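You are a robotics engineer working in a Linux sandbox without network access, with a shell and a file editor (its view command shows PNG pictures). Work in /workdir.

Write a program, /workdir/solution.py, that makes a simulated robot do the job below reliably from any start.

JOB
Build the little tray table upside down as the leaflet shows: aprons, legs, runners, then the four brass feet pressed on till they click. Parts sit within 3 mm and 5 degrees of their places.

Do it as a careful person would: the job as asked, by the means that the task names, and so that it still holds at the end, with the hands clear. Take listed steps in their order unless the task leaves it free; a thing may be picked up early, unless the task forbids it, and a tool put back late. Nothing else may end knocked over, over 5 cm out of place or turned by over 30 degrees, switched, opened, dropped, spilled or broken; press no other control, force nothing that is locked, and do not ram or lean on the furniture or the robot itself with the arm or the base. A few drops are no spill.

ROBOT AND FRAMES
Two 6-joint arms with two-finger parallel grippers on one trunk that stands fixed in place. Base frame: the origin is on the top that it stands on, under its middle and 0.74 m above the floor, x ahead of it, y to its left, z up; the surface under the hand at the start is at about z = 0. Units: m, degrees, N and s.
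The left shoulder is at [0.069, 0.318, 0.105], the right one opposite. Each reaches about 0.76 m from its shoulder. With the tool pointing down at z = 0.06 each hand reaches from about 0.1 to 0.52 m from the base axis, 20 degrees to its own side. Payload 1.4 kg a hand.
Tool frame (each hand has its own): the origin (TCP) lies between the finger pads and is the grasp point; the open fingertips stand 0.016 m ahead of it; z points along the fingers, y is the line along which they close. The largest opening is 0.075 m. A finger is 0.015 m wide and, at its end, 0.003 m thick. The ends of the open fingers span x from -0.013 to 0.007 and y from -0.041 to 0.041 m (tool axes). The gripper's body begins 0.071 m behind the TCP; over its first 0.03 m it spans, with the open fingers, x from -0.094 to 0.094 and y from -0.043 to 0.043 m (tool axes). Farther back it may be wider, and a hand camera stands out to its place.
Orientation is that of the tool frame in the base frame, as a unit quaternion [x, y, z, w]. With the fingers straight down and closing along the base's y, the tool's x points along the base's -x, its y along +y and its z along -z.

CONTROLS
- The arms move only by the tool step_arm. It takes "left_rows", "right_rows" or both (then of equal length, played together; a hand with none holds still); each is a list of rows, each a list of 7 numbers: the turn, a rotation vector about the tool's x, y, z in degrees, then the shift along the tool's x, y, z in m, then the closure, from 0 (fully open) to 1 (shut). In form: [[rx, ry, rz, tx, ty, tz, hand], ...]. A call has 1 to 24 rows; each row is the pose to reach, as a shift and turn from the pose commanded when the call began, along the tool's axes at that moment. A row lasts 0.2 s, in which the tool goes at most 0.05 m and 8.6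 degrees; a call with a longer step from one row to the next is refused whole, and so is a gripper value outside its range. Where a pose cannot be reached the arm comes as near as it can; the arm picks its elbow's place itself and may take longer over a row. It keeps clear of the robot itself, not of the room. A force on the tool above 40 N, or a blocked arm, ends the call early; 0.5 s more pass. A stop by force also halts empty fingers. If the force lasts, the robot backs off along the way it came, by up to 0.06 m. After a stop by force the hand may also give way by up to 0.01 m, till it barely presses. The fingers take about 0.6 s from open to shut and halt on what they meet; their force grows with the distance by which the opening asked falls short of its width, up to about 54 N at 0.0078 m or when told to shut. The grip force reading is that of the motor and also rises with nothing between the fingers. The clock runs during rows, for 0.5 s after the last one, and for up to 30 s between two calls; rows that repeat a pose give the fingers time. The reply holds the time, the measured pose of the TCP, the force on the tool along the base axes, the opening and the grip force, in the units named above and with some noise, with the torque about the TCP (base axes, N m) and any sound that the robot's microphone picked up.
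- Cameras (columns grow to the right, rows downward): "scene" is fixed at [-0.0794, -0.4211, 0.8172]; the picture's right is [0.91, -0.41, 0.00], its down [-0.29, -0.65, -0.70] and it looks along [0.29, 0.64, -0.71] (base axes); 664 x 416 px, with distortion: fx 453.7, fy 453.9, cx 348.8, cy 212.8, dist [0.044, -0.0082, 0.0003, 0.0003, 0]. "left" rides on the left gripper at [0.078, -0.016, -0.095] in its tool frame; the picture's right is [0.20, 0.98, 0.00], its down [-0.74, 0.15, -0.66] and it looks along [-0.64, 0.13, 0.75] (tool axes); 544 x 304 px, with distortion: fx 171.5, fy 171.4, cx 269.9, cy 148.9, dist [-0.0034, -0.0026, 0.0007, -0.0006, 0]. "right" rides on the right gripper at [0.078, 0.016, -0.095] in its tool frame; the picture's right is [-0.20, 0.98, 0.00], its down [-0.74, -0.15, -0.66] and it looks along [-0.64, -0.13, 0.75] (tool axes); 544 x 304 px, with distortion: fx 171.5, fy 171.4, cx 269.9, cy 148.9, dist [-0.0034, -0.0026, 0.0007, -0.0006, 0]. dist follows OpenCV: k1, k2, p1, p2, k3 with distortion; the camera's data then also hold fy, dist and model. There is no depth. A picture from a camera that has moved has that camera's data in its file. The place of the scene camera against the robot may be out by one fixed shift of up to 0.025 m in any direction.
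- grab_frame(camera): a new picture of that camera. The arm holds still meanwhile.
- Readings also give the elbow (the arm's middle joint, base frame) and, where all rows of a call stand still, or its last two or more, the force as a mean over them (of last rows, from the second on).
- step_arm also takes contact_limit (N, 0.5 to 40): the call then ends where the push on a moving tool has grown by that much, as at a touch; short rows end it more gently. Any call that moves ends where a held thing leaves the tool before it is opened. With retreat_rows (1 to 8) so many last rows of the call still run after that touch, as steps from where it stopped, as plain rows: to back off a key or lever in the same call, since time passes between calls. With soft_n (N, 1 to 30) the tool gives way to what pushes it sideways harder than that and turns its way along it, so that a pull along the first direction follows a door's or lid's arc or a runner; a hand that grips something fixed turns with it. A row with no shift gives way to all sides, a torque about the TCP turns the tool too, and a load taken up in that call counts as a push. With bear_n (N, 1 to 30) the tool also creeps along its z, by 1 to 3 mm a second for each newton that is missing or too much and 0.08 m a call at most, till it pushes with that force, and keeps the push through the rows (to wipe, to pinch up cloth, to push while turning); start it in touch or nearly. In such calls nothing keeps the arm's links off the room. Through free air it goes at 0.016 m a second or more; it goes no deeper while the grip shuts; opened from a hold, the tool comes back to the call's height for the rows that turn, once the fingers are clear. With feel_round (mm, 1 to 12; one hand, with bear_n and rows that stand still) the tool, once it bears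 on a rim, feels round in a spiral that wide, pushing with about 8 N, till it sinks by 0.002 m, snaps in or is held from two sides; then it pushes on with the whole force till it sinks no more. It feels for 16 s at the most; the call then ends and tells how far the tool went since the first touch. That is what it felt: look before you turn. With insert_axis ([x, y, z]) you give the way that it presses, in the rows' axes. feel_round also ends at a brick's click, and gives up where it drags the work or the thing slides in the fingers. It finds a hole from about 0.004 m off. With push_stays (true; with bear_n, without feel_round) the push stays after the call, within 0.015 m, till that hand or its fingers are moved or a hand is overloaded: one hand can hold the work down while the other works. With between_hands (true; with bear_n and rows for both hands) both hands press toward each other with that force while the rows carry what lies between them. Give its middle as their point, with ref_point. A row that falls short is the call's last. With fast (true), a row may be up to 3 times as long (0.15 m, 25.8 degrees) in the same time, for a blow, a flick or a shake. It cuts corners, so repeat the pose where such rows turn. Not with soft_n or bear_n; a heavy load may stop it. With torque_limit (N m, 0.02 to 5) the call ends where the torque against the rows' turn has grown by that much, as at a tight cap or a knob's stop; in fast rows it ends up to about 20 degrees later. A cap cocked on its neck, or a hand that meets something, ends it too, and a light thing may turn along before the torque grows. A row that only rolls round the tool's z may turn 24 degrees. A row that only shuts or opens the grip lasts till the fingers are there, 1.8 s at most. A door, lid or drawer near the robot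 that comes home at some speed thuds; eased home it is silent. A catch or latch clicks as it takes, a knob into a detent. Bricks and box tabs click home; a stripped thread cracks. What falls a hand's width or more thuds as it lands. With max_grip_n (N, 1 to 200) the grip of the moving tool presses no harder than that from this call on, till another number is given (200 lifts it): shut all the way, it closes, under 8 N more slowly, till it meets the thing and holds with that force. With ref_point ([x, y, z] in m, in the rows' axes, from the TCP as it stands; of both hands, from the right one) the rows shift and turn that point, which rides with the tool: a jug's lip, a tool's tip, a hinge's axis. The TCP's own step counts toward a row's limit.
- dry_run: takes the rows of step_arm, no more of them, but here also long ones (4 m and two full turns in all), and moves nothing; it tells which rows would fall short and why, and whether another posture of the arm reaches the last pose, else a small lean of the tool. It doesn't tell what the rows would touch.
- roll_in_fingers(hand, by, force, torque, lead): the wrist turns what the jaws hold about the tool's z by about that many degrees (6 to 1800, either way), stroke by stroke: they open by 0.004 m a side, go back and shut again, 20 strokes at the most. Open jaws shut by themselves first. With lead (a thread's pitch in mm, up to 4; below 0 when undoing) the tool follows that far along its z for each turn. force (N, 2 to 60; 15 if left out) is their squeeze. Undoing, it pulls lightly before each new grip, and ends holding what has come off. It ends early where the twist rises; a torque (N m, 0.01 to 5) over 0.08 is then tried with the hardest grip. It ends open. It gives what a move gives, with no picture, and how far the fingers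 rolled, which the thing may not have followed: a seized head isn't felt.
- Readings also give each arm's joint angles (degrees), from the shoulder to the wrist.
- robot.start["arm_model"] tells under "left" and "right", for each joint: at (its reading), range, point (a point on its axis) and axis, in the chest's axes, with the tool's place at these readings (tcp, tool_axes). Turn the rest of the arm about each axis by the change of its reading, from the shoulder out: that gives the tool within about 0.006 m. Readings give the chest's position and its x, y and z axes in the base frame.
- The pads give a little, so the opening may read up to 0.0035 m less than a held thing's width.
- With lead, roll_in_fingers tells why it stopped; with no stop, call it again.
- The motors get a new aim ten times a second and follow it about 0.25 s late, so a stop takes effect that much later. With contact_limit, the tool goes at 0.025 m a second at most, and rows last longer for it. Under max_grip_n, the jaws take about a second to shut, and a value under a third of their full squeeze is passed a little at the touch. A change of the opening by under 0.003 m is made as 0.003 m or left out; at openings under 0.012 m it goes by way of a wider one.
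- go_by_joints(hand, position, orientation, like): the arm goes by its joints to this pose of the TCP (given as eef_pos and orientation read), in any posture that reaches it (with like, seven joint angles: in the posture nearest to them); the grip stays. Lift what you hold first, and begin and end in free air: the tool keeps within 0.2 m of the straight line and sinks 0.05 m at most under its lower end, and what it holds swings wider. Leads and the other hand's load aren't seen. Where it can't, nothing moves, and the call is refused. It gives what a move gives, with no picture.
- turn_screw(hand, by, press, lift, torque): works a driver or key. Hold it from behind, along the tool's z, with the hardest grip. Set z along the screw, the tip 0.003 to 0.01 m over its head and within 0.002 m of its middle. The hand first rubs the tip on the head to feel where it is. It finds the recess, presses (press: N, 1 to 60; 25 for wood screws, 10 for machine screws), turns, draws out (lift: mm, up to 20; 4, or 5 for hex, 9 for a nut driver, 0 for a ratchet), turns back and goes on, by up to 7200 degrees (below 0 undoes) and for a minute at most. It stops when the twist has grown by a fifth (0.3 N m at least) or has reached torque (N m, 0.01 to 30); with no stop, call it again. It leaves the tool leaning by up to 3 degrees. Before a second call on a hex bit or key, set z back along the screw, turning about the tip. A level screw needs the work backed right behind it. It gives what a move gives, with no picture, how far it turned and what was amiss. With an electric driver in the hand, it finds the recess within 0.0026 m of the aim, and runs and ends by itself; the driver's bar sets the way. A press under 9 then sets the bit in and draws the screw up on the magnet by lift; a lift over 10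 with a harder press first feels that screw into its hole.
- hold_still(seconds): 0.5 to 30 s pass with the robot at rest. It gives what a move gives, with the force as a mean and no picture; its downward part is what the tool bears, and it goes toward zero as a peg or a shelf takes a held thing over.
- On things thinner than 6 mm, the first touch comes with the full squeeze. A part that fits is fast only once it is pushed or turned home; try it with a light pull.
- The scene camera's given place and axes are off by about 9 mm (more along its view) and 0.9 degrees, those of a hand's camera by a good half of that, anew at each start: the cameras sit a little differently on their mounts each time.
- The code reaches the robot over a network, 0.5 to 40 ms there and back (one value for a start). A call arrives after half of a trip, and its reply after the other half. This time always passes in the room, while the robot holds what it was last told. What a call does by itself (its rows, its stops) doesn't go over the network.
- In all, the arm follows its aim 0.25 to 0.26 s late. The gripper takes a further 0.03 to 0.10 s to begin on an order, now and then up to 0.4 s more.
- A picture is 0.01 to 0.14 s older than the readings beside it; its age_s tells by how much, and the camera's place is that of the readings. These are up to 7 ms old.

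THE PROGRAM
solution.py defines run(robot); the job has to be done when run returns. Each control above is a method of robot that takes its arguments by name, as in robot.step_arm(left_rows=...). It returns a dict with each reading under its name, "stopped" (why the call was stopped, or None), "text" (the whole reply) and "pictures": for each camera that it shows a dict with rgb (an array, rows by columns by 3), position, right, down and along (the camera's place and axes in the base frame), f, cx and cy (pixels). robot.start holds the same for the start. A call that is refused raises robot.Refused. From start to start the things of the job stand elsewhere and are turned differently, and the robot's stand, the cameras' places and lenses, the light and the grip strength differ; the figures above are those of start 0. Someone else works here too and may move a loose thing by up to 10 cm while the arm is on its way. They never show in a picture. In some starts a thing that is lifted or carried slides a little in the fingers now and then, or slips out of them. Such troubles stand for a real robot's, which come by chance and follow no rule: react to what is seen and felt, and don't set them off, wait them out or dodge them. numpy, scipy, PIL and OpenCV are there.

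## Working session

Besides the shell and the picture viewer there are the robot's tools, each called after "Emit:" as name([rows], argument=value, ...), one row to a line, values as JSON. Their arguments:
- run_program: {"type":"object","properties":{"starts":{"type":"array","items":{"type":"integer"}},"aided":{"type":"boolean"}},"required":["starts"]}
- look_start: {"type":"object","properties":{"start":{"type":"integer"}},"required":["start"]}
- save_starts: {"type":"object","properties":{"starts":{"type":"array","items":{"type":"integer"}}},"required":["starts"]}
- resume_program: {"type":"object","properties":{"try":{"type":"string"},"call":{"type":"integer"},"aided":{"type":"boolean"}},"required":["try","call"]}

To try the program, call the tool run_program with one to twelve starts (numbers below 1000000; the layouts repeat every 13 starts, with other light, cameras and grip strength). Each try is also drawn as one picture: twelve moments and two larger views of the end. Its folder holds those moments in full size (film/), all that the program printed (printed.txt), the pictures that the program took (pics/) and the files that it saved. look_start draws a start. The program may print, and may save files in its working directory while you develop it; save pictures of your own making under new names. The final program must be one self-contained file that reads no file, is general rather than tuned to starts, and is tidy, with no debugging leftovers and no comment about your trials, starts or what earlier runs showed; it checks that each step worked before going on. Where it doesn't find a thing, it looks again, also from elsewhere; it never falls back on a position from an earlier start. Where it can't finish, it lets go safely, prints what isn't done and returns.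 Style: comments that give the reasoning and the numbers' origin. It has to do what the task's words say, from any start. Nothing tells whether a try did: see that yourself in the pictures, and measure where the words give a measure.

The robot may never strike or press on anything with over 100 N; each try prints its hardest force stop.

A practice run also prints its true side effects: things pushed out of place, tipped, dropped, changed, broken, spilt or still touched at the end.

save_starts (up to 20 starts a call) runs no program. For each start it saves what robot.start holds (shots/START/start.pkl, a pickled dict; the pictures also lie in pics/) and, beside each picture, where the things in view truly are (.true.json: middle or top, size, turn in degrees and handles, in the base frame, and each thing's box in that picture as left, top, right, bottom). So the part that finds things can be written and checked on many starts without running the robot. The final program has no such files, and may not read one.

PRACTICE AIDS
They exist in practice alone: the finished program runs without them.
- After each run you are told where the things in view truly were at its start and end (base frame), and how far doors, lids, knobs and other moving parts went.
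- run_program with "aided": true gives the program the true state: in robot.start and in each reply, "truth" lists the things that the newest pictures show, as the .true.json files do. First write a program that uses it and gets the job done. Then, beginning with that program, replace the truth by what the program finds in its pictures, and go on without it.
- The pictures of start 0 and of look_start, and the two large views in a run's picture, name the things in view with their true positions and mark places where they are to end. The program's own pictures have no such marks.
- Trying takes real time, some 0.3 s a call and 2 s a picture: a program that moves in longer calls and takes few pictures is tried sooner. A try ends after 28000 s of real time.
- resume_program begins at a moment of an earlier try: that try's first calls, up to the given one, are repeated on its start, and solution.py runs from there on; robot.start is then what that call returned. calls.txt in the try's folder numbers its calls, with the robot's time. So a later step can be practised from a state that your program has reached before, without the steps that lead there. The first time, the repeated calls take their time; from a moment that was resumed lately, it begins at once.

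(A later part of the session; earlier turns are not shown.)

View /workdir/pics/m1.png

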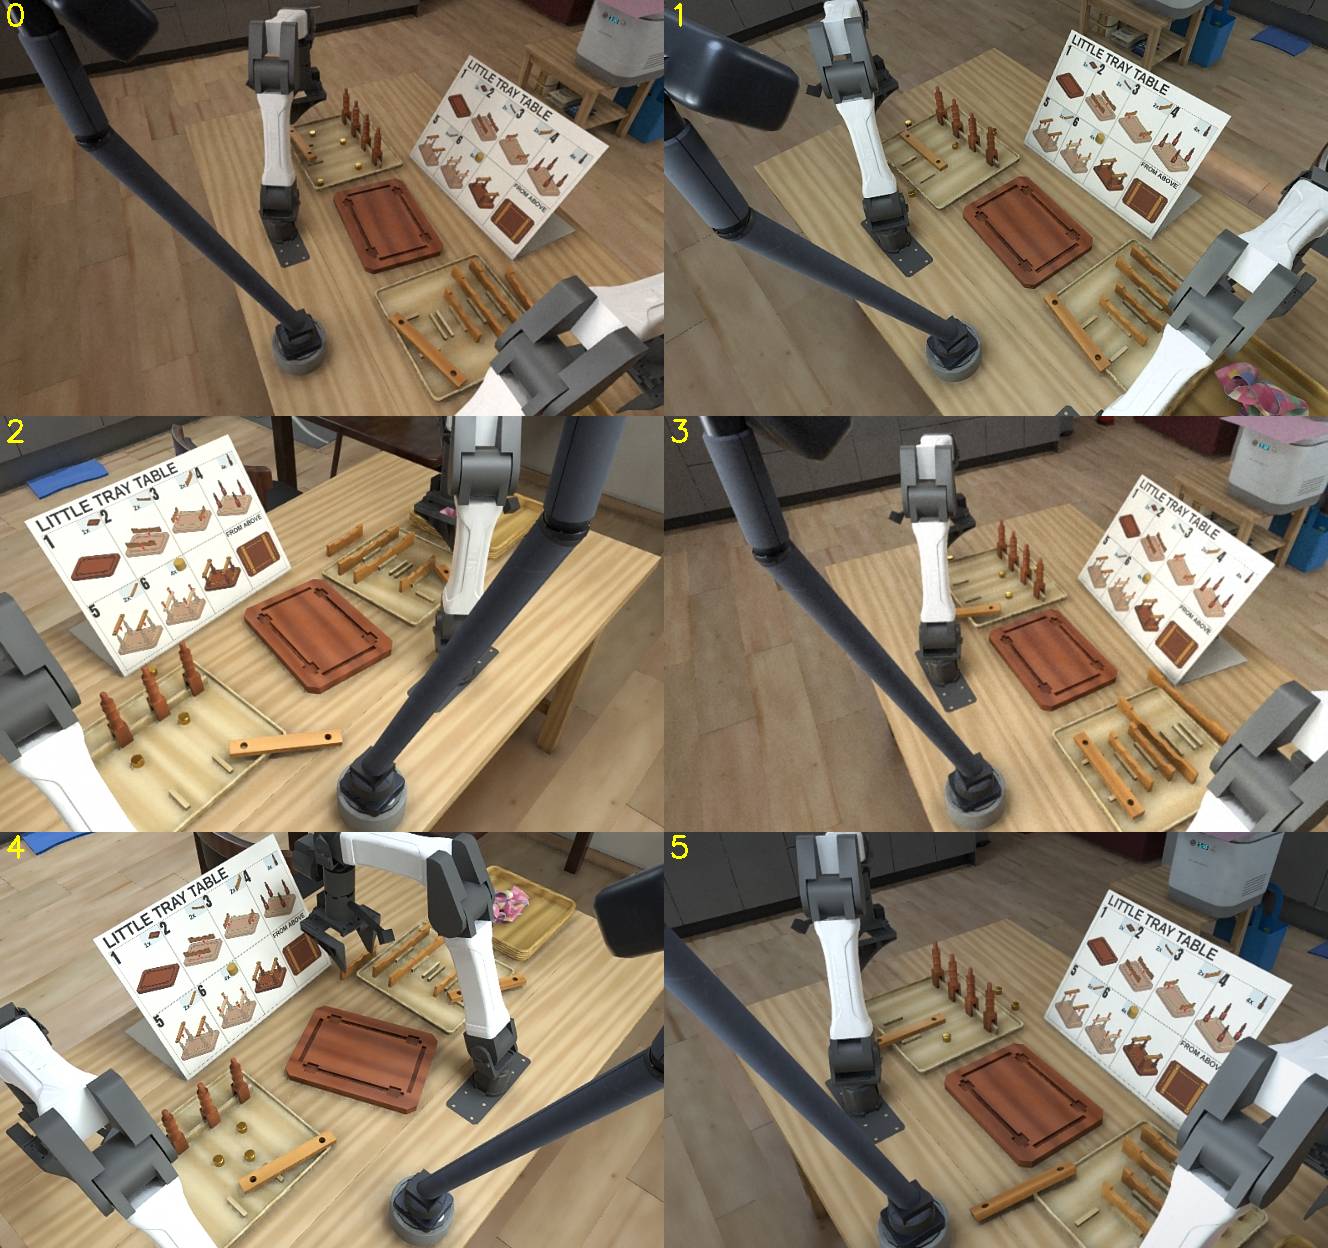

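View /workdir/pics/m2.png

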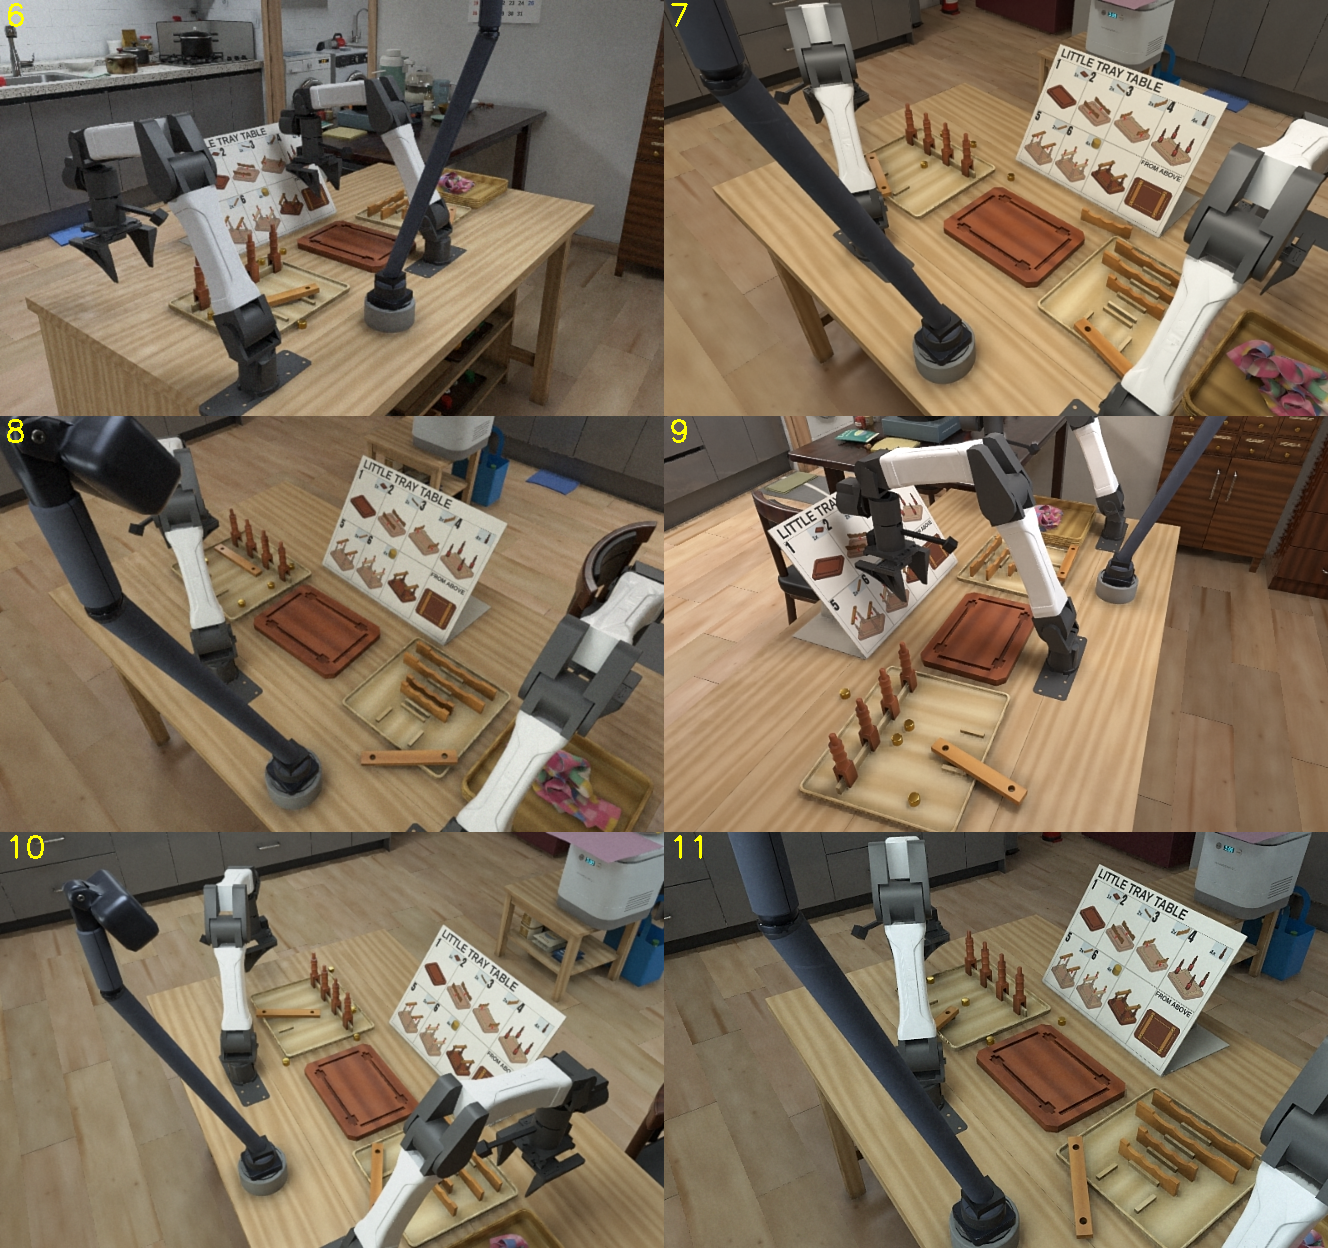

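View /workdir/pics/z0.png

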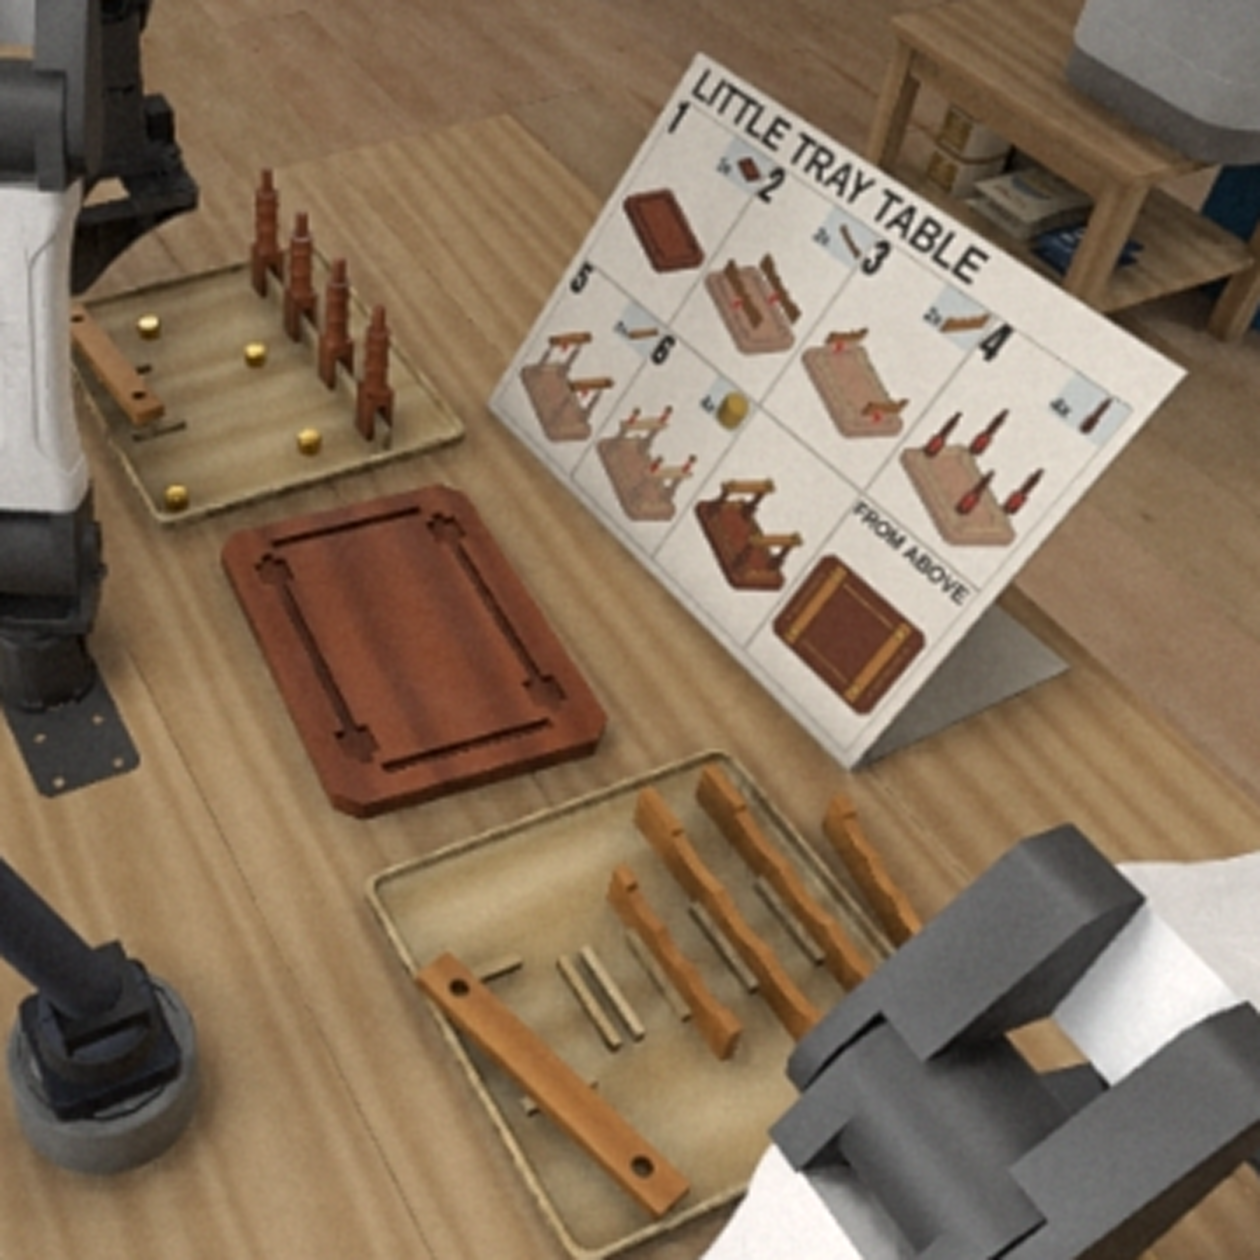

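Emit:
look_start(start=2)

```text
clock: 0.0
left_eef_pos: [0.3964, 0.2972, 0.1035]
left_orientation: [-0.001, 1.0, 0.0, -0.014]
left_ft_force: [0.1, -0.2, 0.3]
left_ft_torque: [0.0, -0.02, 0.02]
left_width: 0.075
left_finger_force: 0.0
left_joint angles: [0.4, 25.8, 0.0, 78.0, 77.8, 89.9, 0.5]
left_elbow: [0.195, 0.299, 0.343]
right_eef_pos: [0.1862, -0.5288, 0.1171]
right_orientation: [-0.002, 1.0, -0.004, -0.004]
right_ft_force: [-0.3, 0.5, -0.7]
right_ft_torque: [0.01, 0.03, -0.03]
right_width: 0.075
right_finger_force: 0.0
right_joint angles: [-52.9, 2.7, 0.0, 103.7, 73.5, 90.7, -53.1]
right_elbow: [0.0799, -0.3259, 0.3689]
chest position: [-0.0, 0.0003, 0.1049]
chest axes: [[1.0, 0.0, 0.0], [0.0, 1.0, 0.0], [0.0, 0.0, 1.0]]
pictures: runs/002_start2/pics/000_scene.png, runs/002_start2/pics/000_right.png, runs/002_start2/pics/000_left.png
```

View /workdir/runs/002_start2/pics/000_scene.png

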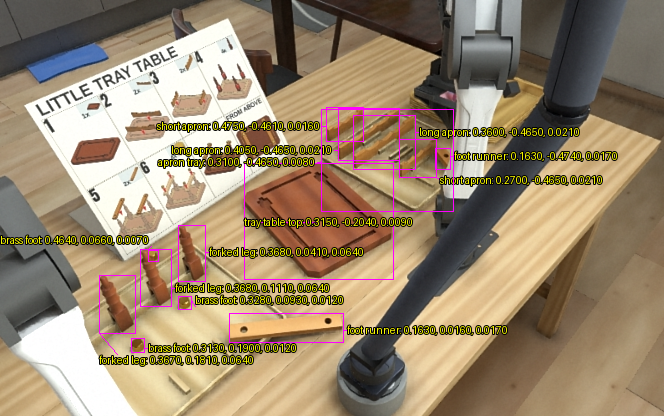

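```bash
cd /workdir; cat > /tmp/z.py <<'E'
import pickle,numpy as np,cv2
d=pickle.load(open(f'shots/2/start.pkl','rb'))
im=d['pictures']['scene']['rgb']
cv2.imwrite('pics/z2.png',cv2.resize(im[10:410,10:460],None,fx=3,fy=3,interpolation=cv2.INTER_CUBIC)[:,:,::-1])
ims=[]
for s in range(0,13):
    d=pickle.load(open(f'shots/{s}/start.pkl','rb'))
    ims.append(np.hstack([d['pictures']['left']['rgb'],d['pictures']['right']['rgb']]))
cv2.imwrite('pics/m3.png',np.vstack([ims[i] for i in (2,4,6,9)])[:,:,::-1])
E
python3 /tmp/z.py; cat shots/2/pics/000_left.true.json; ls runs runs/*
```

```text
{"time_s": 0.0, "things": [{"name": "tray table top", "centre": [0.315, -0.204, 0.009], "size": [0.26, 0.19, 0.018], "yaw": -12.0, "tilt": 0, "foot_top_z": [0.0, 0.018]}, {"name": "long apron", "centre": [0.36, -0.465, 0.021], "size": [0.2, 0.008, 0.032], "yaw": -90.0, "tilt": 0, "foot_top_z": [0.005, 0.037]}, {"name": "short apron", "centre": [0.27, -0.465, 0.021], "size": [0.116, 0.008, 0.032], "yaw": -90.0, "tilt": 0, "foot_top_z": [0.005, 0.037]}, {"name": "foot runner", "centre": [0.163, 0.016, 0.017], "size": [0.176, 0.024, 0.012], "yaw": 54.0, "tilt": 10, "foot_top_z": [0.0, 0.034]}, {"name": "long apron", "centre": [0.405, -0.465, 0.021], "size": [0.2, 0.008, 0.032], "yaw": -90.0, "tilt": 0, "foot_top_z": [0.005, 0.037]}, {"name": "short apron", "centre": [0.475, -0.461, 0.016], "size": [0.116, 0.008, 0.032], "yaw": -89.0, "tilt": 0, "foot_top_z": [0.0, 0.032]}, {"name": "foot runner", "centre": [0.163, -0.474, 0.017], "size": [0.176, 0.024, 0.012], "yaw": 157.0, "tilt": 7, "foot_top_z": [0.0, 0.034]}, {"name": "forked leg", "centre": [0.367, 0.251, 0.064], "size": [0.022, 0.022, 0.117], "yaw": -90.0, "tilt": 0, "foot_top_z": [0.005, 0.122], "box": [165, 32, 234, 108]}, {"name":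 "forked leg", "centre": [0.367, 0.181, 0.064], "size": [0.022, 0.022, 0.117], "yaw": -90.0, "tilt": 0, "foot_top_z": [0.005, 0.122], "box": [-13, 16, 159, 86]}, {"name": "forked leg", "centre": [0.368, 0.111, 0.064], "size": [0.022, 0.022, 0.117], "yaw": -90.0, "tilt": 0, "foot_top_z": [0.005, 0.122], "box": [-11, -2, 74, 44]}, {"name": "forked leg", "centre": [0.368, 0.041, 0.064], "size": [0.022, 0.022, 0.117], "yaw": -90.0, "tilt": 0, "foot_top_z": [0.005, 0.122]}, {"name": "brass foot", "centre": [0.404, 0.245, 0.012], "size": [0.018, 0.018, 0.013], "yaw": 163.0, "tilt": 0, "foot_top_z": [0.005, 0.018], "box": [207, 76, 224, 97]}, {"name": "brass foot", "centre": [0.328, 0.093, 0.012], "size": [0.018, 0.018, 0.013], "yaw": -5.0, "tilt": 0, "foot_top_z": [0.005, 0.018]}, {"name": "brass foot", "centre": [0.313, 0.19, 0.012], "size": [0.018, 0.018, 0.013], "yaw": -62.0, "tilt": 0, "foot_top_z": [0.005, 0.018]}, {"name": "brass foot", "centre": [0.464, 0.066, 0.007], "size": [0.018, 0.018, 0.013], "yaw": 39.0, "tilt": 0, "foot_top_z": [0.0, 0.013], "box": [48, 100, 76, 119]}, {"name": "apron tray", "centre": [0.31, -0.465, 0.008], "size": [0.25, 0.26, 0.015], "yaw": -90.0, "tilt": 0, "foot_top_z": [0.0, 0.015]}]}runs:
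002_start2

runs/002_start2:
pics
```

View /workdir/pics/z2.png

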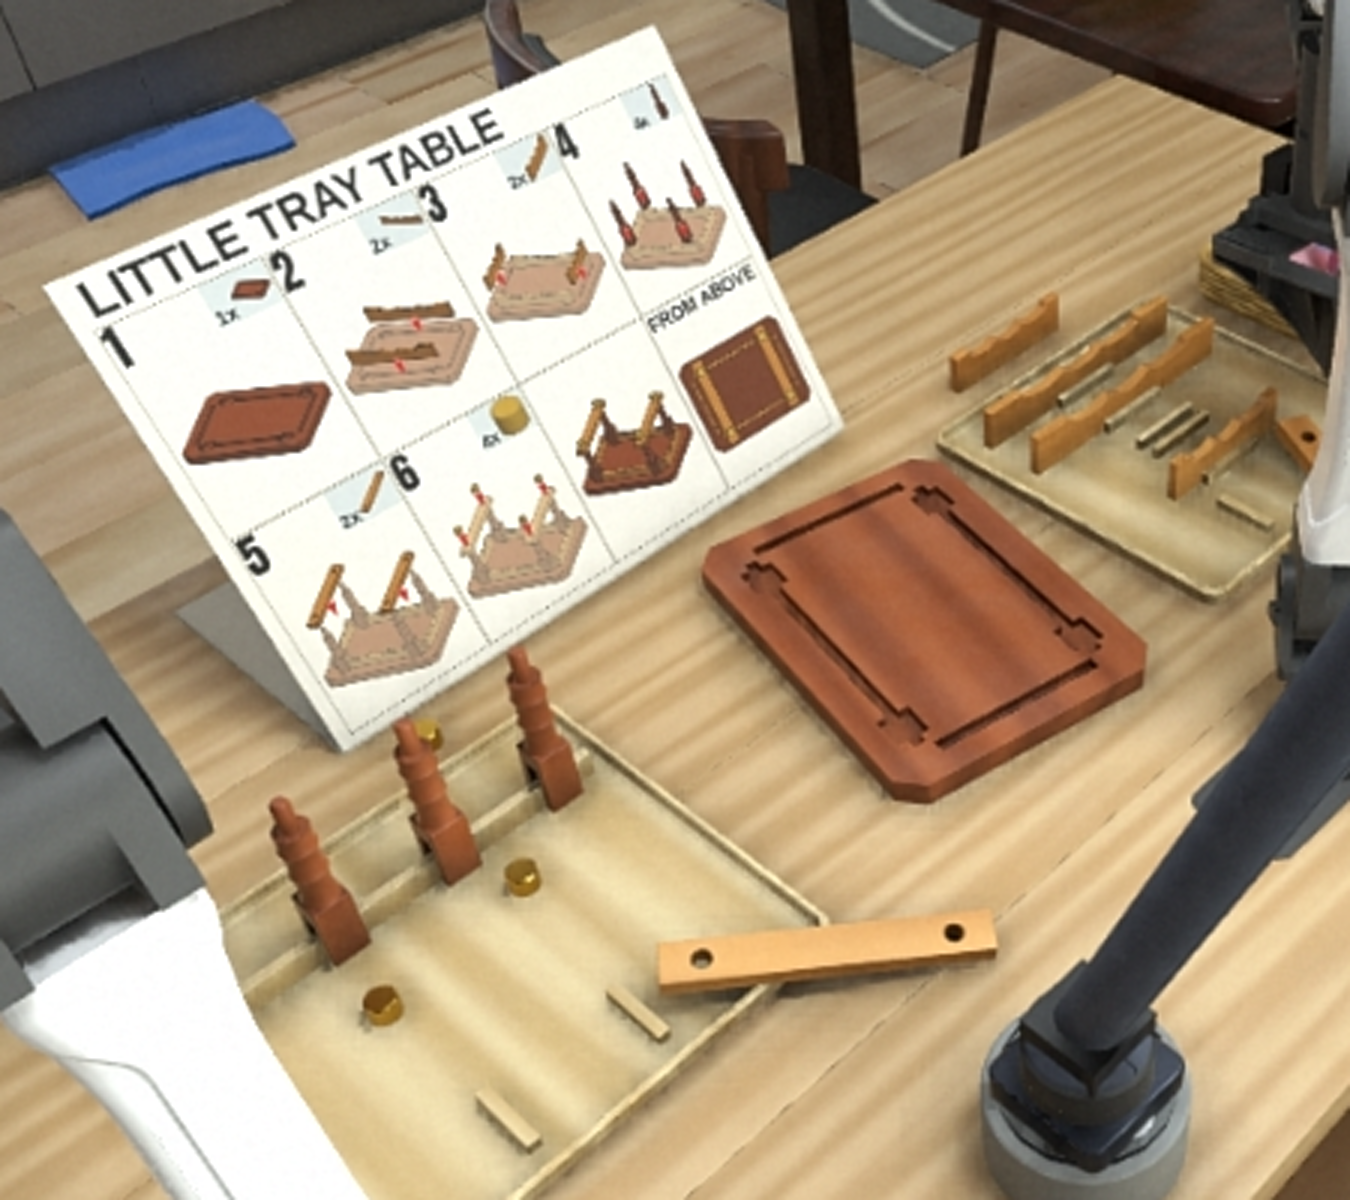

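View /workdir/pics/m3.png

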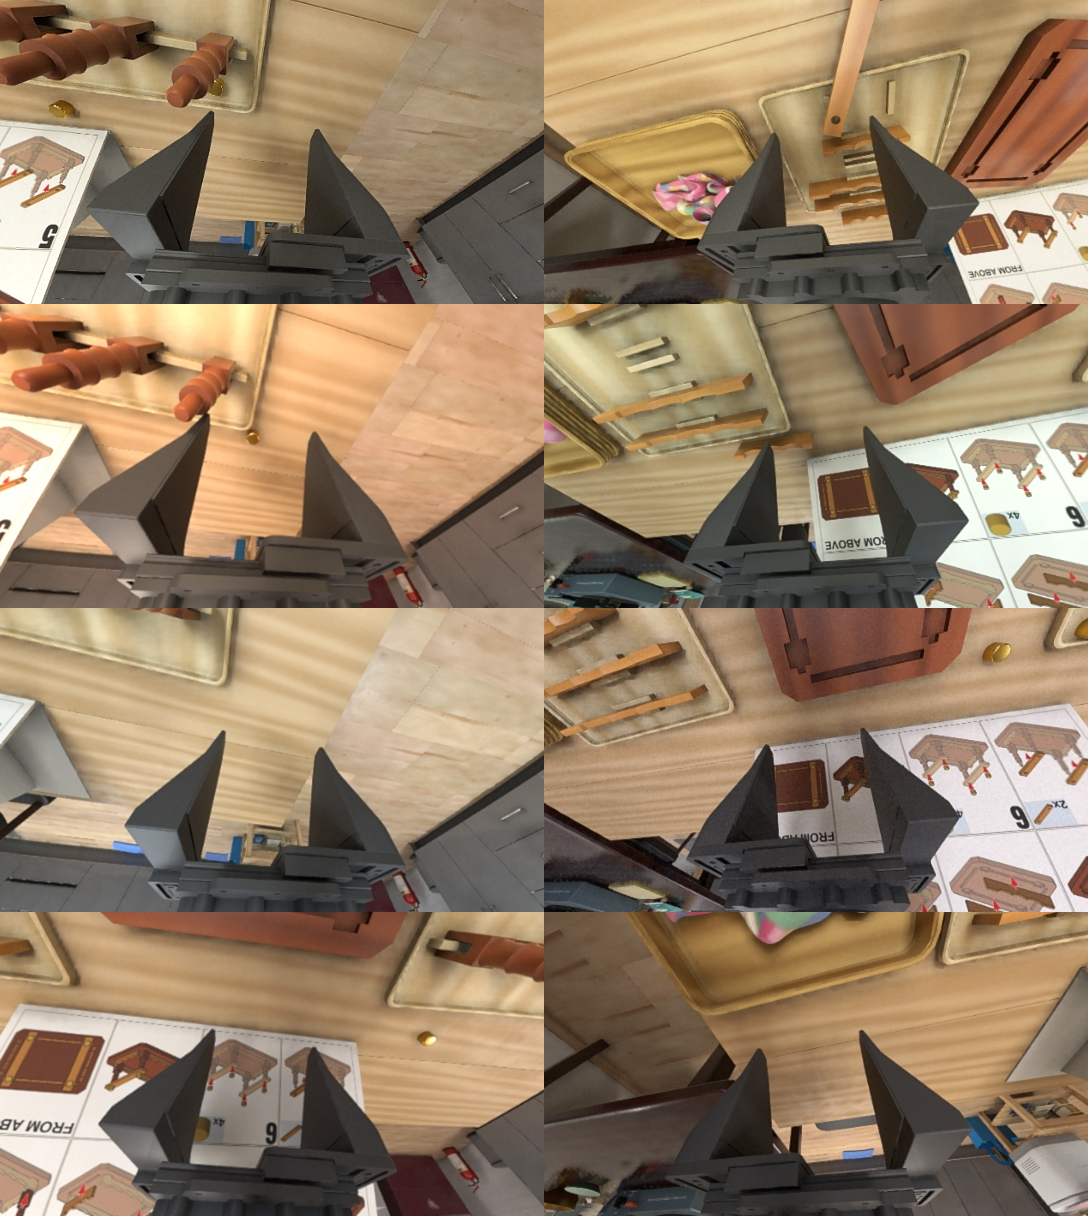

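```bash
mkdir -p /workdir/dev && cd /workdir/dev && cat > kin0.py <<'E'
import pickle,numpy as np
from scipy.spatial.transform import Rotation as Rot
np.set_printoptions(precision=4,suppress=True,linewidth=150)
for s in (0,2,6):
  d=pickle.load(open(f'../shots/{s}/start.pkl','rb'))
  for side in ('left','right'):
    m=d['arm_model'][side]
    P=np.array(m['point']);A=np.array(m['axis']);q=np.array(m['at'])
    T=np.eye(4);T[:3,:3]=np.array(m['tool_axes']).T;T[:3,3]=m['tcp']
    # to zero config
    q0=np.array([0,0,0,90,90,90,0.])
    M=np.eye(4);P2=[];A2=[]
    for i in range(7):
        P2.append(M[:3,:3]@P[i]+M[:3,3]);A2.append(M[:3,:3]@A[i])
        R=Rot.from_rotvec(A[i]*np.radians(q0[i]-q[i])).as_matrix()
        E=np.eye(4);E[:3,:3]=R;E[:3,3]=P[i]-R@P[i]
        M=M@E
    if s==0: print(side);print(np.hstack([P2,A2]))
    print((M@T)[:3].ravel())
E
python3 kin0.py; pip list 2>/dev/null | head -40; which gcc cc g++ clang
```

```text
left
[[ 0.06    0.3    -0.0409  0.      0.     -1.    ]
 [ 0.08    0.3     0.      0.0001  1.      0.    ]
 [ 0.08    0.3     0.      0.      0.      0.    ]
 [ 0.08    0.2999  0.264   0.0001  1.      0.    ]
 [ 0.3249  0.3     0.324   0.0001  1.      0.    ]
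 [ 0.3645  0.3     0.25    1.      0.     -0.    ]
 [ 0.3249  0.3     0.2147 -0.      0.0001  1.    ]]
[-1.      0.      0.      0.2809  0.      1.     -0.0001  0.3     0.     -0.0001 -1.      0.0837]
right
[[ 0.06   -0.3    -0.0409  0.      0.      1.    ]
 [ 0.08   -0.3     0.      0.      1.      0.    ]
 [ 0.08   -0.3     0.      0.      0.      0.    ]
 [ 0.08   -0.2999  0.2641  0.      1.     -0.    ]
 [ 0.3249 -0.3     0.324   0.      1.     -0.    ]
 [ 0.3645 -0.3     0.25   -1.     -0.      0.    ]
 [ 0.325  -0.3     0.2147  0.      0.0001 -1.    ]]
[-1.      0.0001  0.      0.281   0.0001  1.      0.0001 -0.3    -0.      0.0001 -1.      0.0837]
[-1.     -0.     -0.0001  0.281   0.0001  1.     -0.      0.3     0.0001  0.     -1.      0.0837]
[-1.      0.     -0.0001  0.281   0.0001  1.      0.0001 -0.3     0.0002  0.0001 -1.      0.0838]
[-1.      0.0001  0.      0.281   0.0001  1.     -0.0001  0.3    -0.     -0.     -1.      0.0837]
[-1.      0.     -0.0001  0.281   0.      1.     -0.     -0.3     0.0001  0.     -1.      0.0838]which: no gcc in (/usr/local/sbin:/usr/local/bin:/usr/sbin:/usr/bin:/sbin:/bin)
which: no cc in (/usr/local/sbin:/usr/local/bin:/usr/sbin:/usr/bin:/sbin:/bin)
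which: no g++ in (/usr/local/sbin:/usr/local/bin:/usr/sbin:/usr/bin:/sbin:/bin)
which: no clang in (/usr/local/sbin:/usr/local/bin:/usr/sbin:/usr/bin:/sbin:/bin)
```

```bash
cd /workdir/dev && cat > base.py <<'E'
import time, pickle
import numpy as np, cv2
from scipy.spatial.transform import Rotation as Rot
np.set_printoptions(precision=4,suppress=True,linewidth=160)
def rot(v): return Rot.from_rotvec(v).as_matrix()
def rx(a): return rot([np.radians(a),0,0])
def ry(a): return rot([0,np.radians(a),0])
def rz(a): return rot([0,0,np.radians(a)])
def pose(R=np.eye(3),p=(0,0,0)):
    T=np.eye(4);T[:3,:3]=R;T[:3,3]=p;return T
def inv(T): return pose(T[:3,:3].T,-T[:3,:3].T@T[:3,3])
def rvec(R): return Rot.from_matrix(R).as_rotvec()
DOWN=np.diag([-1.,1,-1])
def tool(p,yaw=0,tilt=0): 
    # yaw: heading of tool -x ; tilt>0: fingers point outward (toward tool -x)
    return pose(rz(yaw)@ry(-tilt)@DOWN,p)
SGN={'left':-1,'right':1}
def fk(side,q):
    s=SGN[side];q1,q2,_,q4,q5,q6,q7=q
    R=rz(s*q1);p=np.array([0.06,-s*0.3,0.105])+R@[0.02,0,0]
    R=R@ry(q2);p=p+R@[0,0,0.264]
    R=R@ry(q4-90);p=p+R@[0.245,0,0.06]
    R=R@ry(q5-90);p=p+R@[0,0,-0.074]
    R=R@rx(-s*(q6-90))@rz(-s*q7)@DOWN
    return pose(R,p+R@[0.044,0,0.1663])
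LO=np.array([-148,-88,-1e3,2,-88,2,-118.]);HI=np.array([173,118,1e3,175,88,178,118.])
def ik(side,T):
    s=SGN[side];R=T[:3,:3]
    w=T[:3,3]-R@[0.044,0,0.1663]-[0.06,-s*0.3,0.105]
    a=np.degrees(np.arctan2(w[1],w[0]))
    M=rz(-a)@R@DOWN
    pit,b,c=Rot.from_matrix(M).as_euler('YXZ',degrees=True)
    j=np.array([np.hypot(w[0],w[1])-0.02,0,w[2]])-ry(pit)@[0,0,-0.074]
    d=np.hypot(j[0],j[2]);L1=0.264;L2=np.hypot(.245,.06)
    if d>L1+L2-1e-4: return None
    bend=np.degrees(np.arccos(np.clip((d*d-L1*L1-L2*L2)/(2*L1*L2),-1,1)))
    q2=np.degrees(np.arctan2(j[0],j[2]))-np.degrees(np.arccos(np.clip((d*d+L1*L1-L2*L2)/(2*L1*d),-1,1)))
    q4=bend+np.degrees(np.arctan2(.06,.245))
    return np.array([s*a,q2,0,q4,pit+180-q2-q4,90-s*b,-s*c])
def margin(side,T):
    q=ik(side,T)
    return -99 if q is None else min((q-LO).min(),(HI-q).min())
def read(r,side): return pose(Rot.from_quat(r[side+'_orientation']).as_matrix(),r[side+'_eef_pos'])
class Rec:
    def __init__(s,robot): s.robot=robot;s.log=[('start',{},robot.start)];s.last=robot.start;s.cmd={h:read(robot.start,h) for h in SGN};s.grip={h:0. for h in SGN}
    def call(s,name,**k):
        t=time.time();r=getattr(s.robot,name)(**k);s.dt=time.time()-t
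        s.log.append((name,k,r))
        if 'left_eef_pos' in r: s.last=r
        return r
    def move(s,h,T,grip=None,step=0.03,hold=0,**k):
        D=inv(s.cmd[h])@T;v=np.degrees(rvec(D[:3,:3]))
        n=int(max(1,np.ceil(np.linalg.norm(D[:3,3])/step),np.ceil(np.linalg.norm(v)/6)))
        if n+hold>24:
            s.move(h,s.cmd[h]@pose(rot(np.radians(v/2)),D[:3,3]/2),grip,step,**k);return s.move(h,T,grip,step,hold,**k)
        if grip is not None:s.grip[h]=grip
        rows=[[*map(float,v*min(i+1,n)/n),*map(float,D[:3,3]*min(i+1,n)/n),s.grip[h]] for i in range(n+hold)]
        r=s.call('step_arm',**{h+'_rows':rows},**k);s.cmd[h]=T.copy();return r
    def save(s,n='log.pkl'): pickle.dump([(a,b,dict(c)) for a,b,c in s.log],open(n,'wb'))
E
cat > t.py <<'E'
from base import *
d=pickle.load(open('../shots/0/start.pkl','rb'))
for h in SGN:
    print(fk(h,d[h+'_joint angles'])[:3,3],d[h+'_eef_pos'],ik(h,read(d,h)),d[h+'_joint angles'])
    q=np.array([20,30,0,80,40,70,50.]);print(ik(h,fk(h,q)))
for tilt in (0,10,20,30,45):
  print('tilt',tilt)
  for z in (0.02,0.06,0.1,0.14,0.18,0.22,0.26):
    print(z,[int(margin('left',tool([0.06+r,0.3,z],0,tilt))) for r in np.arange(0.05,0.66,0.04)])
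E
python3 t.py
cat > e1.py <<'E'
def run(robot):
    R=Rec(robot)
    print(robot.start.keys()); print(robot.start.get('truth'))
    h='left'
    r=R.move(h,tool([0.19,0.6,0.17],0,10)); print(R.dt,r['text'],list(r.keys()),list(r['pictures'].keys()))
    def go(T):
        print('margin',margin(h,T))
        r=R.move(h,T);D=inv(T)@read(r,h)
        print('dt',R.dt,'err',(read(r,h)-T)[:3,3]*1000,np.degrees(rvec(D[:3,:3])),r['stopped'],np.array(r[h+'_joint angles'])-ik(h,T),r[h+'_ft_force'],list(r['pictures'].keys()))
        r=R.call('grab_frame',camera=h);print('dt',R.dt,list(r['pictures'].keys()))
        return r
    r=go(tool([0.24,0.4,0.17],0,10)); print(r['text'])
    go(tool([0.3,0.23,0.15],0,0))
    go(tool([0.34,0.23,0.10],0,0))
    go(tool([0.34,0.23,0.06],0,0))
    go(tool([0.36,0.31,0.05],0,0))
    go(tool([0.25,0.31,0.05],0,0))
    go(tool([0.25,0.14,0.05],0,0))
    go(tool([0.36,0.14,0.05],0,0))
    go(tool([0.30,0.12,0.06],-90,0))
    go(tool([0.30,0.2,0.14],-90,0))
    go(tool([0.30,0.33,0.06],70,0))
    go(tool([0.36,0.0,0.08],-40,0))
    go(tool([0.36,-0.05,0.08],0,0))
    go(tool([0.22,-0.09,0.08],-40,0))
    go(tool([0.25,0.3,0.16],0,5))
    go(tool([0.3,0.5,0.15],0,10))
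    go(tool([0.3,0.5,0.09],0,10))
    R.call('grab_frame',camera='scene')
    R.save()
E
cat base.py e1.py > ../solution.py
```

```text
[0.1895 0.6255 0.1104] [0.1895, 0.6255, 0.1109] [-61.9872  20.9315   0.      82.8578  75.6445  89.9123 -61.8722] [-62.0, 20.9, 0.0, 83.0, 75.5, 89.9, -61.9]
[20. 30.  0. 80. 40. 70. 50.]
[ 0.3972 -0.2965  0.1182] [0.3971, -0.2965, 0.1177] [ 0.3988 26.6523  0.     73.6528 81.8701 89.6456  0.1629] [0.4, 26.6, 0.0, 73.6, 81.9, 89.7, 0.3]
[20. 30.  0. 80. 40. 70. 50.]
tilt 0
0.02 [20, 24, 31, 36, 37, 36, 34, 30, 26, 19, 8, -99, -99, -99, -99, -99]
0.06 [11, 18, 23, 26, 27, 27, 25, 22, 17, 10, -3, -99, -99, -99, -99, -99]
0.1 [3, 9, 13, 16, 18, 18, 16, 13, 8, 0, -99, -99, -99, -99, -99, -99]
0.14 [-4, 0, 5, 7, 9, 8, 7, 4, -1, -15, -99, -99, -99, -99, -99, -99]
0.18 [-12, -7, -3, -1, 0, 0, -2, -6, -14, -99, -99, -99, -99, -99, -99, -99]
0.22 [-19, -15, -12, -10, -9, -10, -12, -19, -99, -99, -99, -99, -99, -99, -99, -99]
0.26 [-27, -23, -21, -19, -19, -21, -27, -99, -99, -99, -99, -99, -99, -99, -99, -99]
tilt 10
0.02 [17, 20, 25, 31, 38, 46, 45, 43, 40, 35, 29, 18, -99, -99, -99, -99]
0.06 [10, 20, 27, 32, 35, 36, 36, 34, 31, 27, 20, 6, -99, -99, -99, -99]
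0.1 [3, 11, 18, 22, 25, 27, 27, 25, 22, 18, 10, -99, -99, -99, -99, -99]
0.14 [-2, 4, 9, 13, 16, 18, 18, 16, 13, 8, -5, -99, -99, -99, -99, -99]
0.18 [-9, -3, 1, 5, 7, 9, 8, 7, 3, -5, -99, -99, -99, -99, -99, -99]
0.22 [-16, -10, -6, -3, -1, 0, -1, -3, -10, -99, -99, -99, -99, -99, -99, -99]
0.26 [-23, -18, -15, -12, -10, -10, -12, -18, -99, -99, -99, -99, -99, -99, -99, -99]
tilt 20
0.02 [14, 16, 19, 24, 30, 37, 46, 55, 54, 51, 46, 40, 30, -99, -99, -99]
0.06 [9, 20, 28, 32, 38, 44, 47, 47, 45, 42, 38, 31, 19, -99, -99, -99]
0.1 [4, 13, 22, 28, 33, 36, 37, 38, 36, 33, 29, 21, -99, -99, -99, -99]
0.14 [0, 7, 14, 20, 24, 27, 28, 28, 27, 24, 19, 8, -99, -99, -99, -99]
0.18 [-6, 0, 6, 12, 15, 18, 19, 19, 18, 14, 6, -99, -99, -99, -99, -99]
0.22 [-12, -5, 0, 3, 7, 9, 10, 9, 7, 1, -99, -99, -99, -99, -99, -99]
0.26 [-18, -13, -8, -4, -1, 0, 0, -1, -6, -99, -99, -99, -99, -99, -99, -99]
tilt 30
0.02 [0, 13, 14, 17, 22, 28, 35, 44, 53, 63, 63, 58, 52, 43, -99, -99]
0.06 [7, 18, 23, 26, 30, 35, 42, 50, 59, 58, 55, 50, 44, 33, -99, -99]
0.1 [4, 15, 25, 34, 39, 44, 48, 50, 50, 49, 46, 42, 35, -99, -99, -99]
0.14 [1, 10, 18, 26, 32, 36, 39, 41, 41, 40, 37, 32, 23, -99, -99, -99]
0.18 [-2, 5, 12, 18, 24, 28, 30, 32, 32, 30, 27, 21, -99, -99, -99, -99]
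0.22 [-7, 0, 5, 11, 16, 19, 21, 22, 22, 20, 15, -99, -99, -99, -99, -99]
0.26 [-13, -7, -1, 3, 7, 10, 12, 13, 11, 8, -99, -99, -99, -99, -99, -99]
tilt 45
0.02 [-62, -12, 2, 7, 9, 14, 20, 28, 36, 46, 55, 66, 78, 76, 62, 36]
0.06 [-62, -2, 9, 16, 18, 22, 27, 34, 42, 51, 60, 71, 73, 68, 56, 18]
0.1 [-62, 5, 15, 25, 27, 30, 35, 41, 49, 57, 66, 69, 65, 60, 47, -99]
0.14 [-62, 12, 20, 30, 36, 39, 44, 49, 56, 63, 62, 60, 56, 50, 30, -99]
0.18 [-62, 11, 20, 28, 36, 42, 47, 51, 53, 54, 53, 51, 47, 39, -99, -99]
0.22 [-62, 7, 15, 22, 29, 34, 39, 42, 44, 44, 43, 41, 36, -99, -99, -99]
0.26 [-65, 2, 9, 16, 22, 27, 30, 33, 35, 35, 33, 29, 17, -99, -99, -99]
```

Emit:
run_program(starts=[0], aided=true)

```text
start 0: the program crashed; ended at 30 s after 27 calls; force stops 0; side effects: none; picture: runs/003_start0/film.png
truly, at the start (base frame, m): tray table top middle [0.295, 0.228, 0.009], turned -95.0 degrees; long apron middle [0.36, -0.065, 0.021], turned -90.0 degrees; short apron middle [0.458, -0.07, 0.016], turned 81.0 degrees; foot runner middle [0.208, 0.591, 0.019], turned 93.0 degrees; long apron middle [0.405, -0.065, 0.021], turned -90.0 degrees; short apron middle [0.315, -0.065, 0.021], turned -90.0 degrees; foot runner middle [0.214, -0.099, 0.019], turned 106.0 degrees; forked leg middle [0.375, 0.65, 0.064], turned -90.0 degrees; forked leg middle [0.375, 0.58, 0.064], turned -90.0 degrees; forked leg middle [0.375, 0.51, 0.064], turned -90.0 degrees; forked leg middle [0.375, 0.44, 0.064], turned -90.0 degrees; brass foot middle [0.258, 0.63, 0.012], turned -22.0 degrees; brass foot middle [0.325, 0.559, 0.012], turned 100.0 degrees; brass foot middle [0.202, 0.42, 0.012], turned 34.0 degrees; brass foot middle [0.32, 0.44, 0.012], turned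 -120.0 degrees; patchwork cloth middle [0.329, -0.333, 0.024], its own corners [[0.332, -0.345, 0.006], [0.3, -0.449, 0.006], [0.359, -0.296, 0.031], [0.298, -0.28, 0.014]], 15% lying open
truly, at the end (base frame, m): tray table top middle [0.295, 0.228, 0.009], turned -95.0 degrees; long apron middle [0.36, -0.065, 0.021], turned -90.0 degrees; short apron middle [0.458, -0.07, 0.016], turned 81.0 degrees; foot runner middle [0.208, 0.591, 0.019], turned 93.0 degrees; long apron middle [0.405, -0.065, 0.021], turned -90.0 degrees; short apron middle [0.315, -0.065, 0.021], turned -90.0 degrees; foot runner middle [0.214, -0.099, 0.019], turned 106.0 degrees; forked leg middle [0.375, 0.65, 0.064], turned -90.0 degrees; forked leg middle [0.375, 0.58, 0.064], turned -90.0 degrees; forked leg middle [0.375, 0.51, 0.064], turned -90.0 degrees; forked leg middle [0.375, 0.44, 0.064], turned -90.0 degrees; brass foot middle [0.258, 0.63, 0.012], turned -22.0 degrees; brass foot middle [0.325, 0.559, 0.012], turned 100.0 degrees; apron tray middle [0.31, -0.065, 0.008], turned -90.0 degrees; patchwork cloth middle [0.329, -0.333, 0.024], its own corners [[0.332, -0.345, 0.006], [0.3, -0.449, 0.006], [0.359, -0.296, 0.031], [0.298, -0.28, 0.014]], 15% lying open; flat bamboo basket middle [0.305, -0.345, 0.018], turned -90.0 degrees
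.1, -0.3, 0.3] []
dt 0.5166661739349365 ['left']
margin 26.943294794488082
dt 0.7335295677185059 err [-2.4  0.1 -0.7] [-0.1146  0.      0.    ] None [ 0.0651 -0.5013  0.      0.758  -0.2567  0.1     0.0651] [-3.8, -1.5, -0.4] []
dt 0.46753692626953125 ['left']
margin 29.63787059533837
dt 0.7688925266265869 err [ 0.1  1.1 -1. ] [-0.2292 -0.1146  0.    ] None [-0.153   0.0187  0.      0.2434 -0.3621  0.2    -0.153 ] [2.1, 0.1, 0.4] []
dt 0.517174243927002 ['left']
margin 29.69086028972417
dt 1.0378684997558594 err [-3.  -0.3  0.2] [ 0.3438 -0.2292  0.1146] None [ 0.2372 -0.803   0.      0.8122 -0.3091 -0.2     0.2372] [-1.8, 1.5, -0.5] []
dt 0.798520565032959 ['left']
margin 23.973917421597008
dt 0.9933242797851562 err [-0.7 -0.3  0.5] [ 0.3438 -0.3438  0.    ] None [ 0.0561 -0.5085  0.      0.6346 -0.5261 -0.1     0.0561] [-3.4, 0.9, 0.2] []
dt 0.5315382480621338 ['left']
margin 25.74222504513854
dt 1.9218602180480957 err [-0.3 -0.1 -0.3] [-0.      0.1621 -0.3242] None [ 0.0749  0.0765  0.     -0.0187  0.0422  0.      0.3749] [2.0, -1.5, -0.2] []
dt 0.7318134307861328 ['left']
margin 9.166242843078408
dt 0.8309471607208252 err [ 0.  -0.4 -2.8] [0.1621 0.1621 0.    ] None [ 0.1362  0.2843  0.      0.4495 -0.4338  0.1     0.1362] [-1.1, -1.8, -3.0] []
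dt 0.8471407890319824 ['left']
margin 27.563480862962393
dt 1.9429492950439453 err [ 0.3 -0.4 -0.3] [-0.2911  0.2159  0.6169] None [ 0.2282  0.537   0.     -0.4005  0.2635  0.     -0.3718] [1.7, -0.1, 1.0] []
dt 1.0298521518707275 ['left']
margin 2.0976183628289675
dt 2.6337575912475586 err [0.8 2.7 1.5] [-0.0392 -0.1077 -0.3764] None [-0.3306 -0.5688  0.      0.7712 -0.2024  0.      0.0694] [-6.2, 5.3, -2.4] []
dt 0.6438465118408203 ['left']
margin -99
Traceback (most recent call last):
  File "solution.py", line 83, in run
    go(tool([0.36,-0.05,0.08],0,0))
    ~~^^^^^^^^^^^^^^^^^^^^^^^^^^^^^
  File "solution.py", line 68, in go
    print('dt',R.dt,'err',(read(r,h)-T)[:3,3]*1000,np.degrees(rvec(D[:3,:3])),r['stopped'],np.array(r[h+'_joint angles'])-ik(h,T),r[h+'_ft_force'],list(r['pictures'].keys()))
                                                                                           ~~~~~~~~~~~~~~~~~~~~~~~~~~~~~~^~~~~~~~
TypeError: unsupported operand type(s) for -: 'float' and 'NoneType'
```

```bash
cd /workdir/runs/003_start0; ls . pics film; cut -c1-700 printed.txt | sed -n '1p;3,45p'; cat calls.txt | head -5 | cut -c1-300; ls pics/*.json | head -3
```

```text
.:
calls.txt
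film
film.png
pics
printed.txt
solution.py

film:
00_0s.png
01_5s.png
02_5s.png
03_11s.png
04_11s.png
05_18s.png
06_18s.png
07_24s.png
08_24s.png
09_30s.png
10_30s.png
11_30s.png

pics:
000_left.json
000_left.png
000_right.json
000_right.png
000_scene.json
000_scene.png
003_left.json
003_left.png
006_left.json
006_left.png
008_left.json
008_left.png
010_left.json
010_left.png
012_left.json
012_left.png
014_left.json
014_left.png
017_left.json
017_left.png
019_left.json
019_left.png
021_left.json
021_left.png
024_left.json
024_left.png
028_left.json
028_left.png
030_left.json
030_left.png
dict_keys(['stopped', 'text', 'clock', 'left_eef_pos', 'left_orientation', 'left_ft_force', 'left_ft_torque', 'left_width', 'left_finger_force', 'left_joint angles', 'left_elbow', 'right_eef_pos', 'right_orientation', 'right_ft_force', 'right_ft_torque', 'right_width', 'right_finger_force', 'right_joint angles', 'right_elbow', 'chest position', 'chest axes', 'truth', 'pictures', 'arm_model'])
0.7531642913818359 clock: 1.2
left_eef_pos: [0.1902, 0.5999, 0.1682]
left_orientation: [-0.002, 0.997, -0.004, 0.082]
left_ft_force: [-1.1, -2.4, -2.9]
left_ft_torque: [0.07, -0.02, 0.03]
left_width: 0.075
left_finger_force: 0.1
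left_joint angles: [-64.1, 13.9, 0.0, 78.0, 84.4, 81.3, -63.5]
left_elbow: [0.096, 0.375, 0.361]
right_eef_pos: [0.3971, -0.2962, 0.1177]
right_orientation: [-0.002, 1.0, 0.003, -0.019]
right_ft_force: [0.0, 0.0, 0.5]
right_ft_torque: [0.0, 0.0, 0.01]
right_width: 0.075
right_finger_force: 0.0
right_joint angles: [0.5, 26.6, 0.0, 73.6, 81.8, 89.7, 0.3]
right_elbow: [0.198, -0.2991, 0.341]
left joints allow a turn about the tool's z of: [50.0, -190.0]
chest position: [-0.0, 0.0001, 0.1051]
chest axes: [[1.0, 0.0, 0.0], [0.0, 1.0, 0.0], [0.0, 0.0, 1.0]] ['stopped', 'text', 'clock', 'left_eef_pos', 'left_orientation', 'left_ft_force', 'left_ft_torque', 'left_width', 'left_finger_force', 'left_joint angles', 'left_elbow', 'right_eef_pos', 'right_orientation', 'right_ft_force', 'right_ft_torque', 'right_width', 'right_finger_force', 'right_joint angles', 'right_elbow', "left joints allow a turn about the tool's z of", 'chest position', 'chest axes', 'truth', 'pictures'] []
margin 8.69988038068891
dt 1.3340020179748535 err [-0.8  0.   0.5] [ 0.1142 -0.2125 -0.01  ] None [-0.185  -0.1623  0.      0.0742  0.0999 -0.1451 -0.1402] [-1.2, 0.8, -0.9] []
dt 0.9839580059051514 ['left']
taken
margin 6.72174572255804
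dt 1.2881321907043457 err [-0.9  1.5 -0.8] [ 0.     -0.2292  0.1146] None [-0.2462 -0.5135  0.      0.5917 -0.3783  0.     -0.2462] [-1.1, 1.3, -1.5] []
dt 0.822134256362915 ['left']
margin 16.7075109796006
dt 0.8362548351287842 err [-1.4  0.   0.9] [ 0.1146 -0.3438  0.    ] None [ 0.1087 -0.7756  0.      0.6681 -0.3925  0.      0.1087] [2.5, -0.7, 1.4] []
dt 0.6416704654693604 ['left']
margin 25.564145138924346
dt 0.6796197891235352 err [ 0.5 -1.   1.4] [ 0.1146 -0.4584  0.1146] None [ 0.2087 -0.3941  0.      0.03   -0.1359  0.      0.1087] [-0.1, -0.3, 0.3] []
dt 0.5166661739349365 ['left']
margin 26.943294794488082
dt 0.7335295677185059 err [-2.4  0.1 -0.7] [-0.1146  0.      0.    ] None [ 0.0651 -0.5013  0.      0.758  -0.2567  0.1     0.0651] [-3.8, -1.5, -0.4] []
dt 0.46753692626953125 ['left']
margin 29.63787059533837
dt 0.7688925266265869 err [ 0.1  1.1 -1. ] [-0.2292 -0.1146  0.    ] None [-0.153   0.0187  0.      0.2434 -0.3621  0.2    -0.153 ] [2.1, 0.1, 0.4] []
dt 0.517174243927002 ['left']
margin 29.69086028972417
dt 1.0378684997558594 err [-3.  -0.3  0.2] [ 0.3438 -0.2292  0.1146] None [ 0.2372 -0.803   0.      0.8122 -0.3091 -0.2     0.2372] [-1.8, 1.5, -0.5] []
dt 0.798520565032959 ['left']
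margin 23.973917421597008
1 1.2 s step_arm
2 3.1 s step_arm
3 3.1 s grab_frame
4 5.0 s step_arm
5 5.0 s grab_frame
pics/000_left.json
pics/000_right.json
pics/000_scene.json
```

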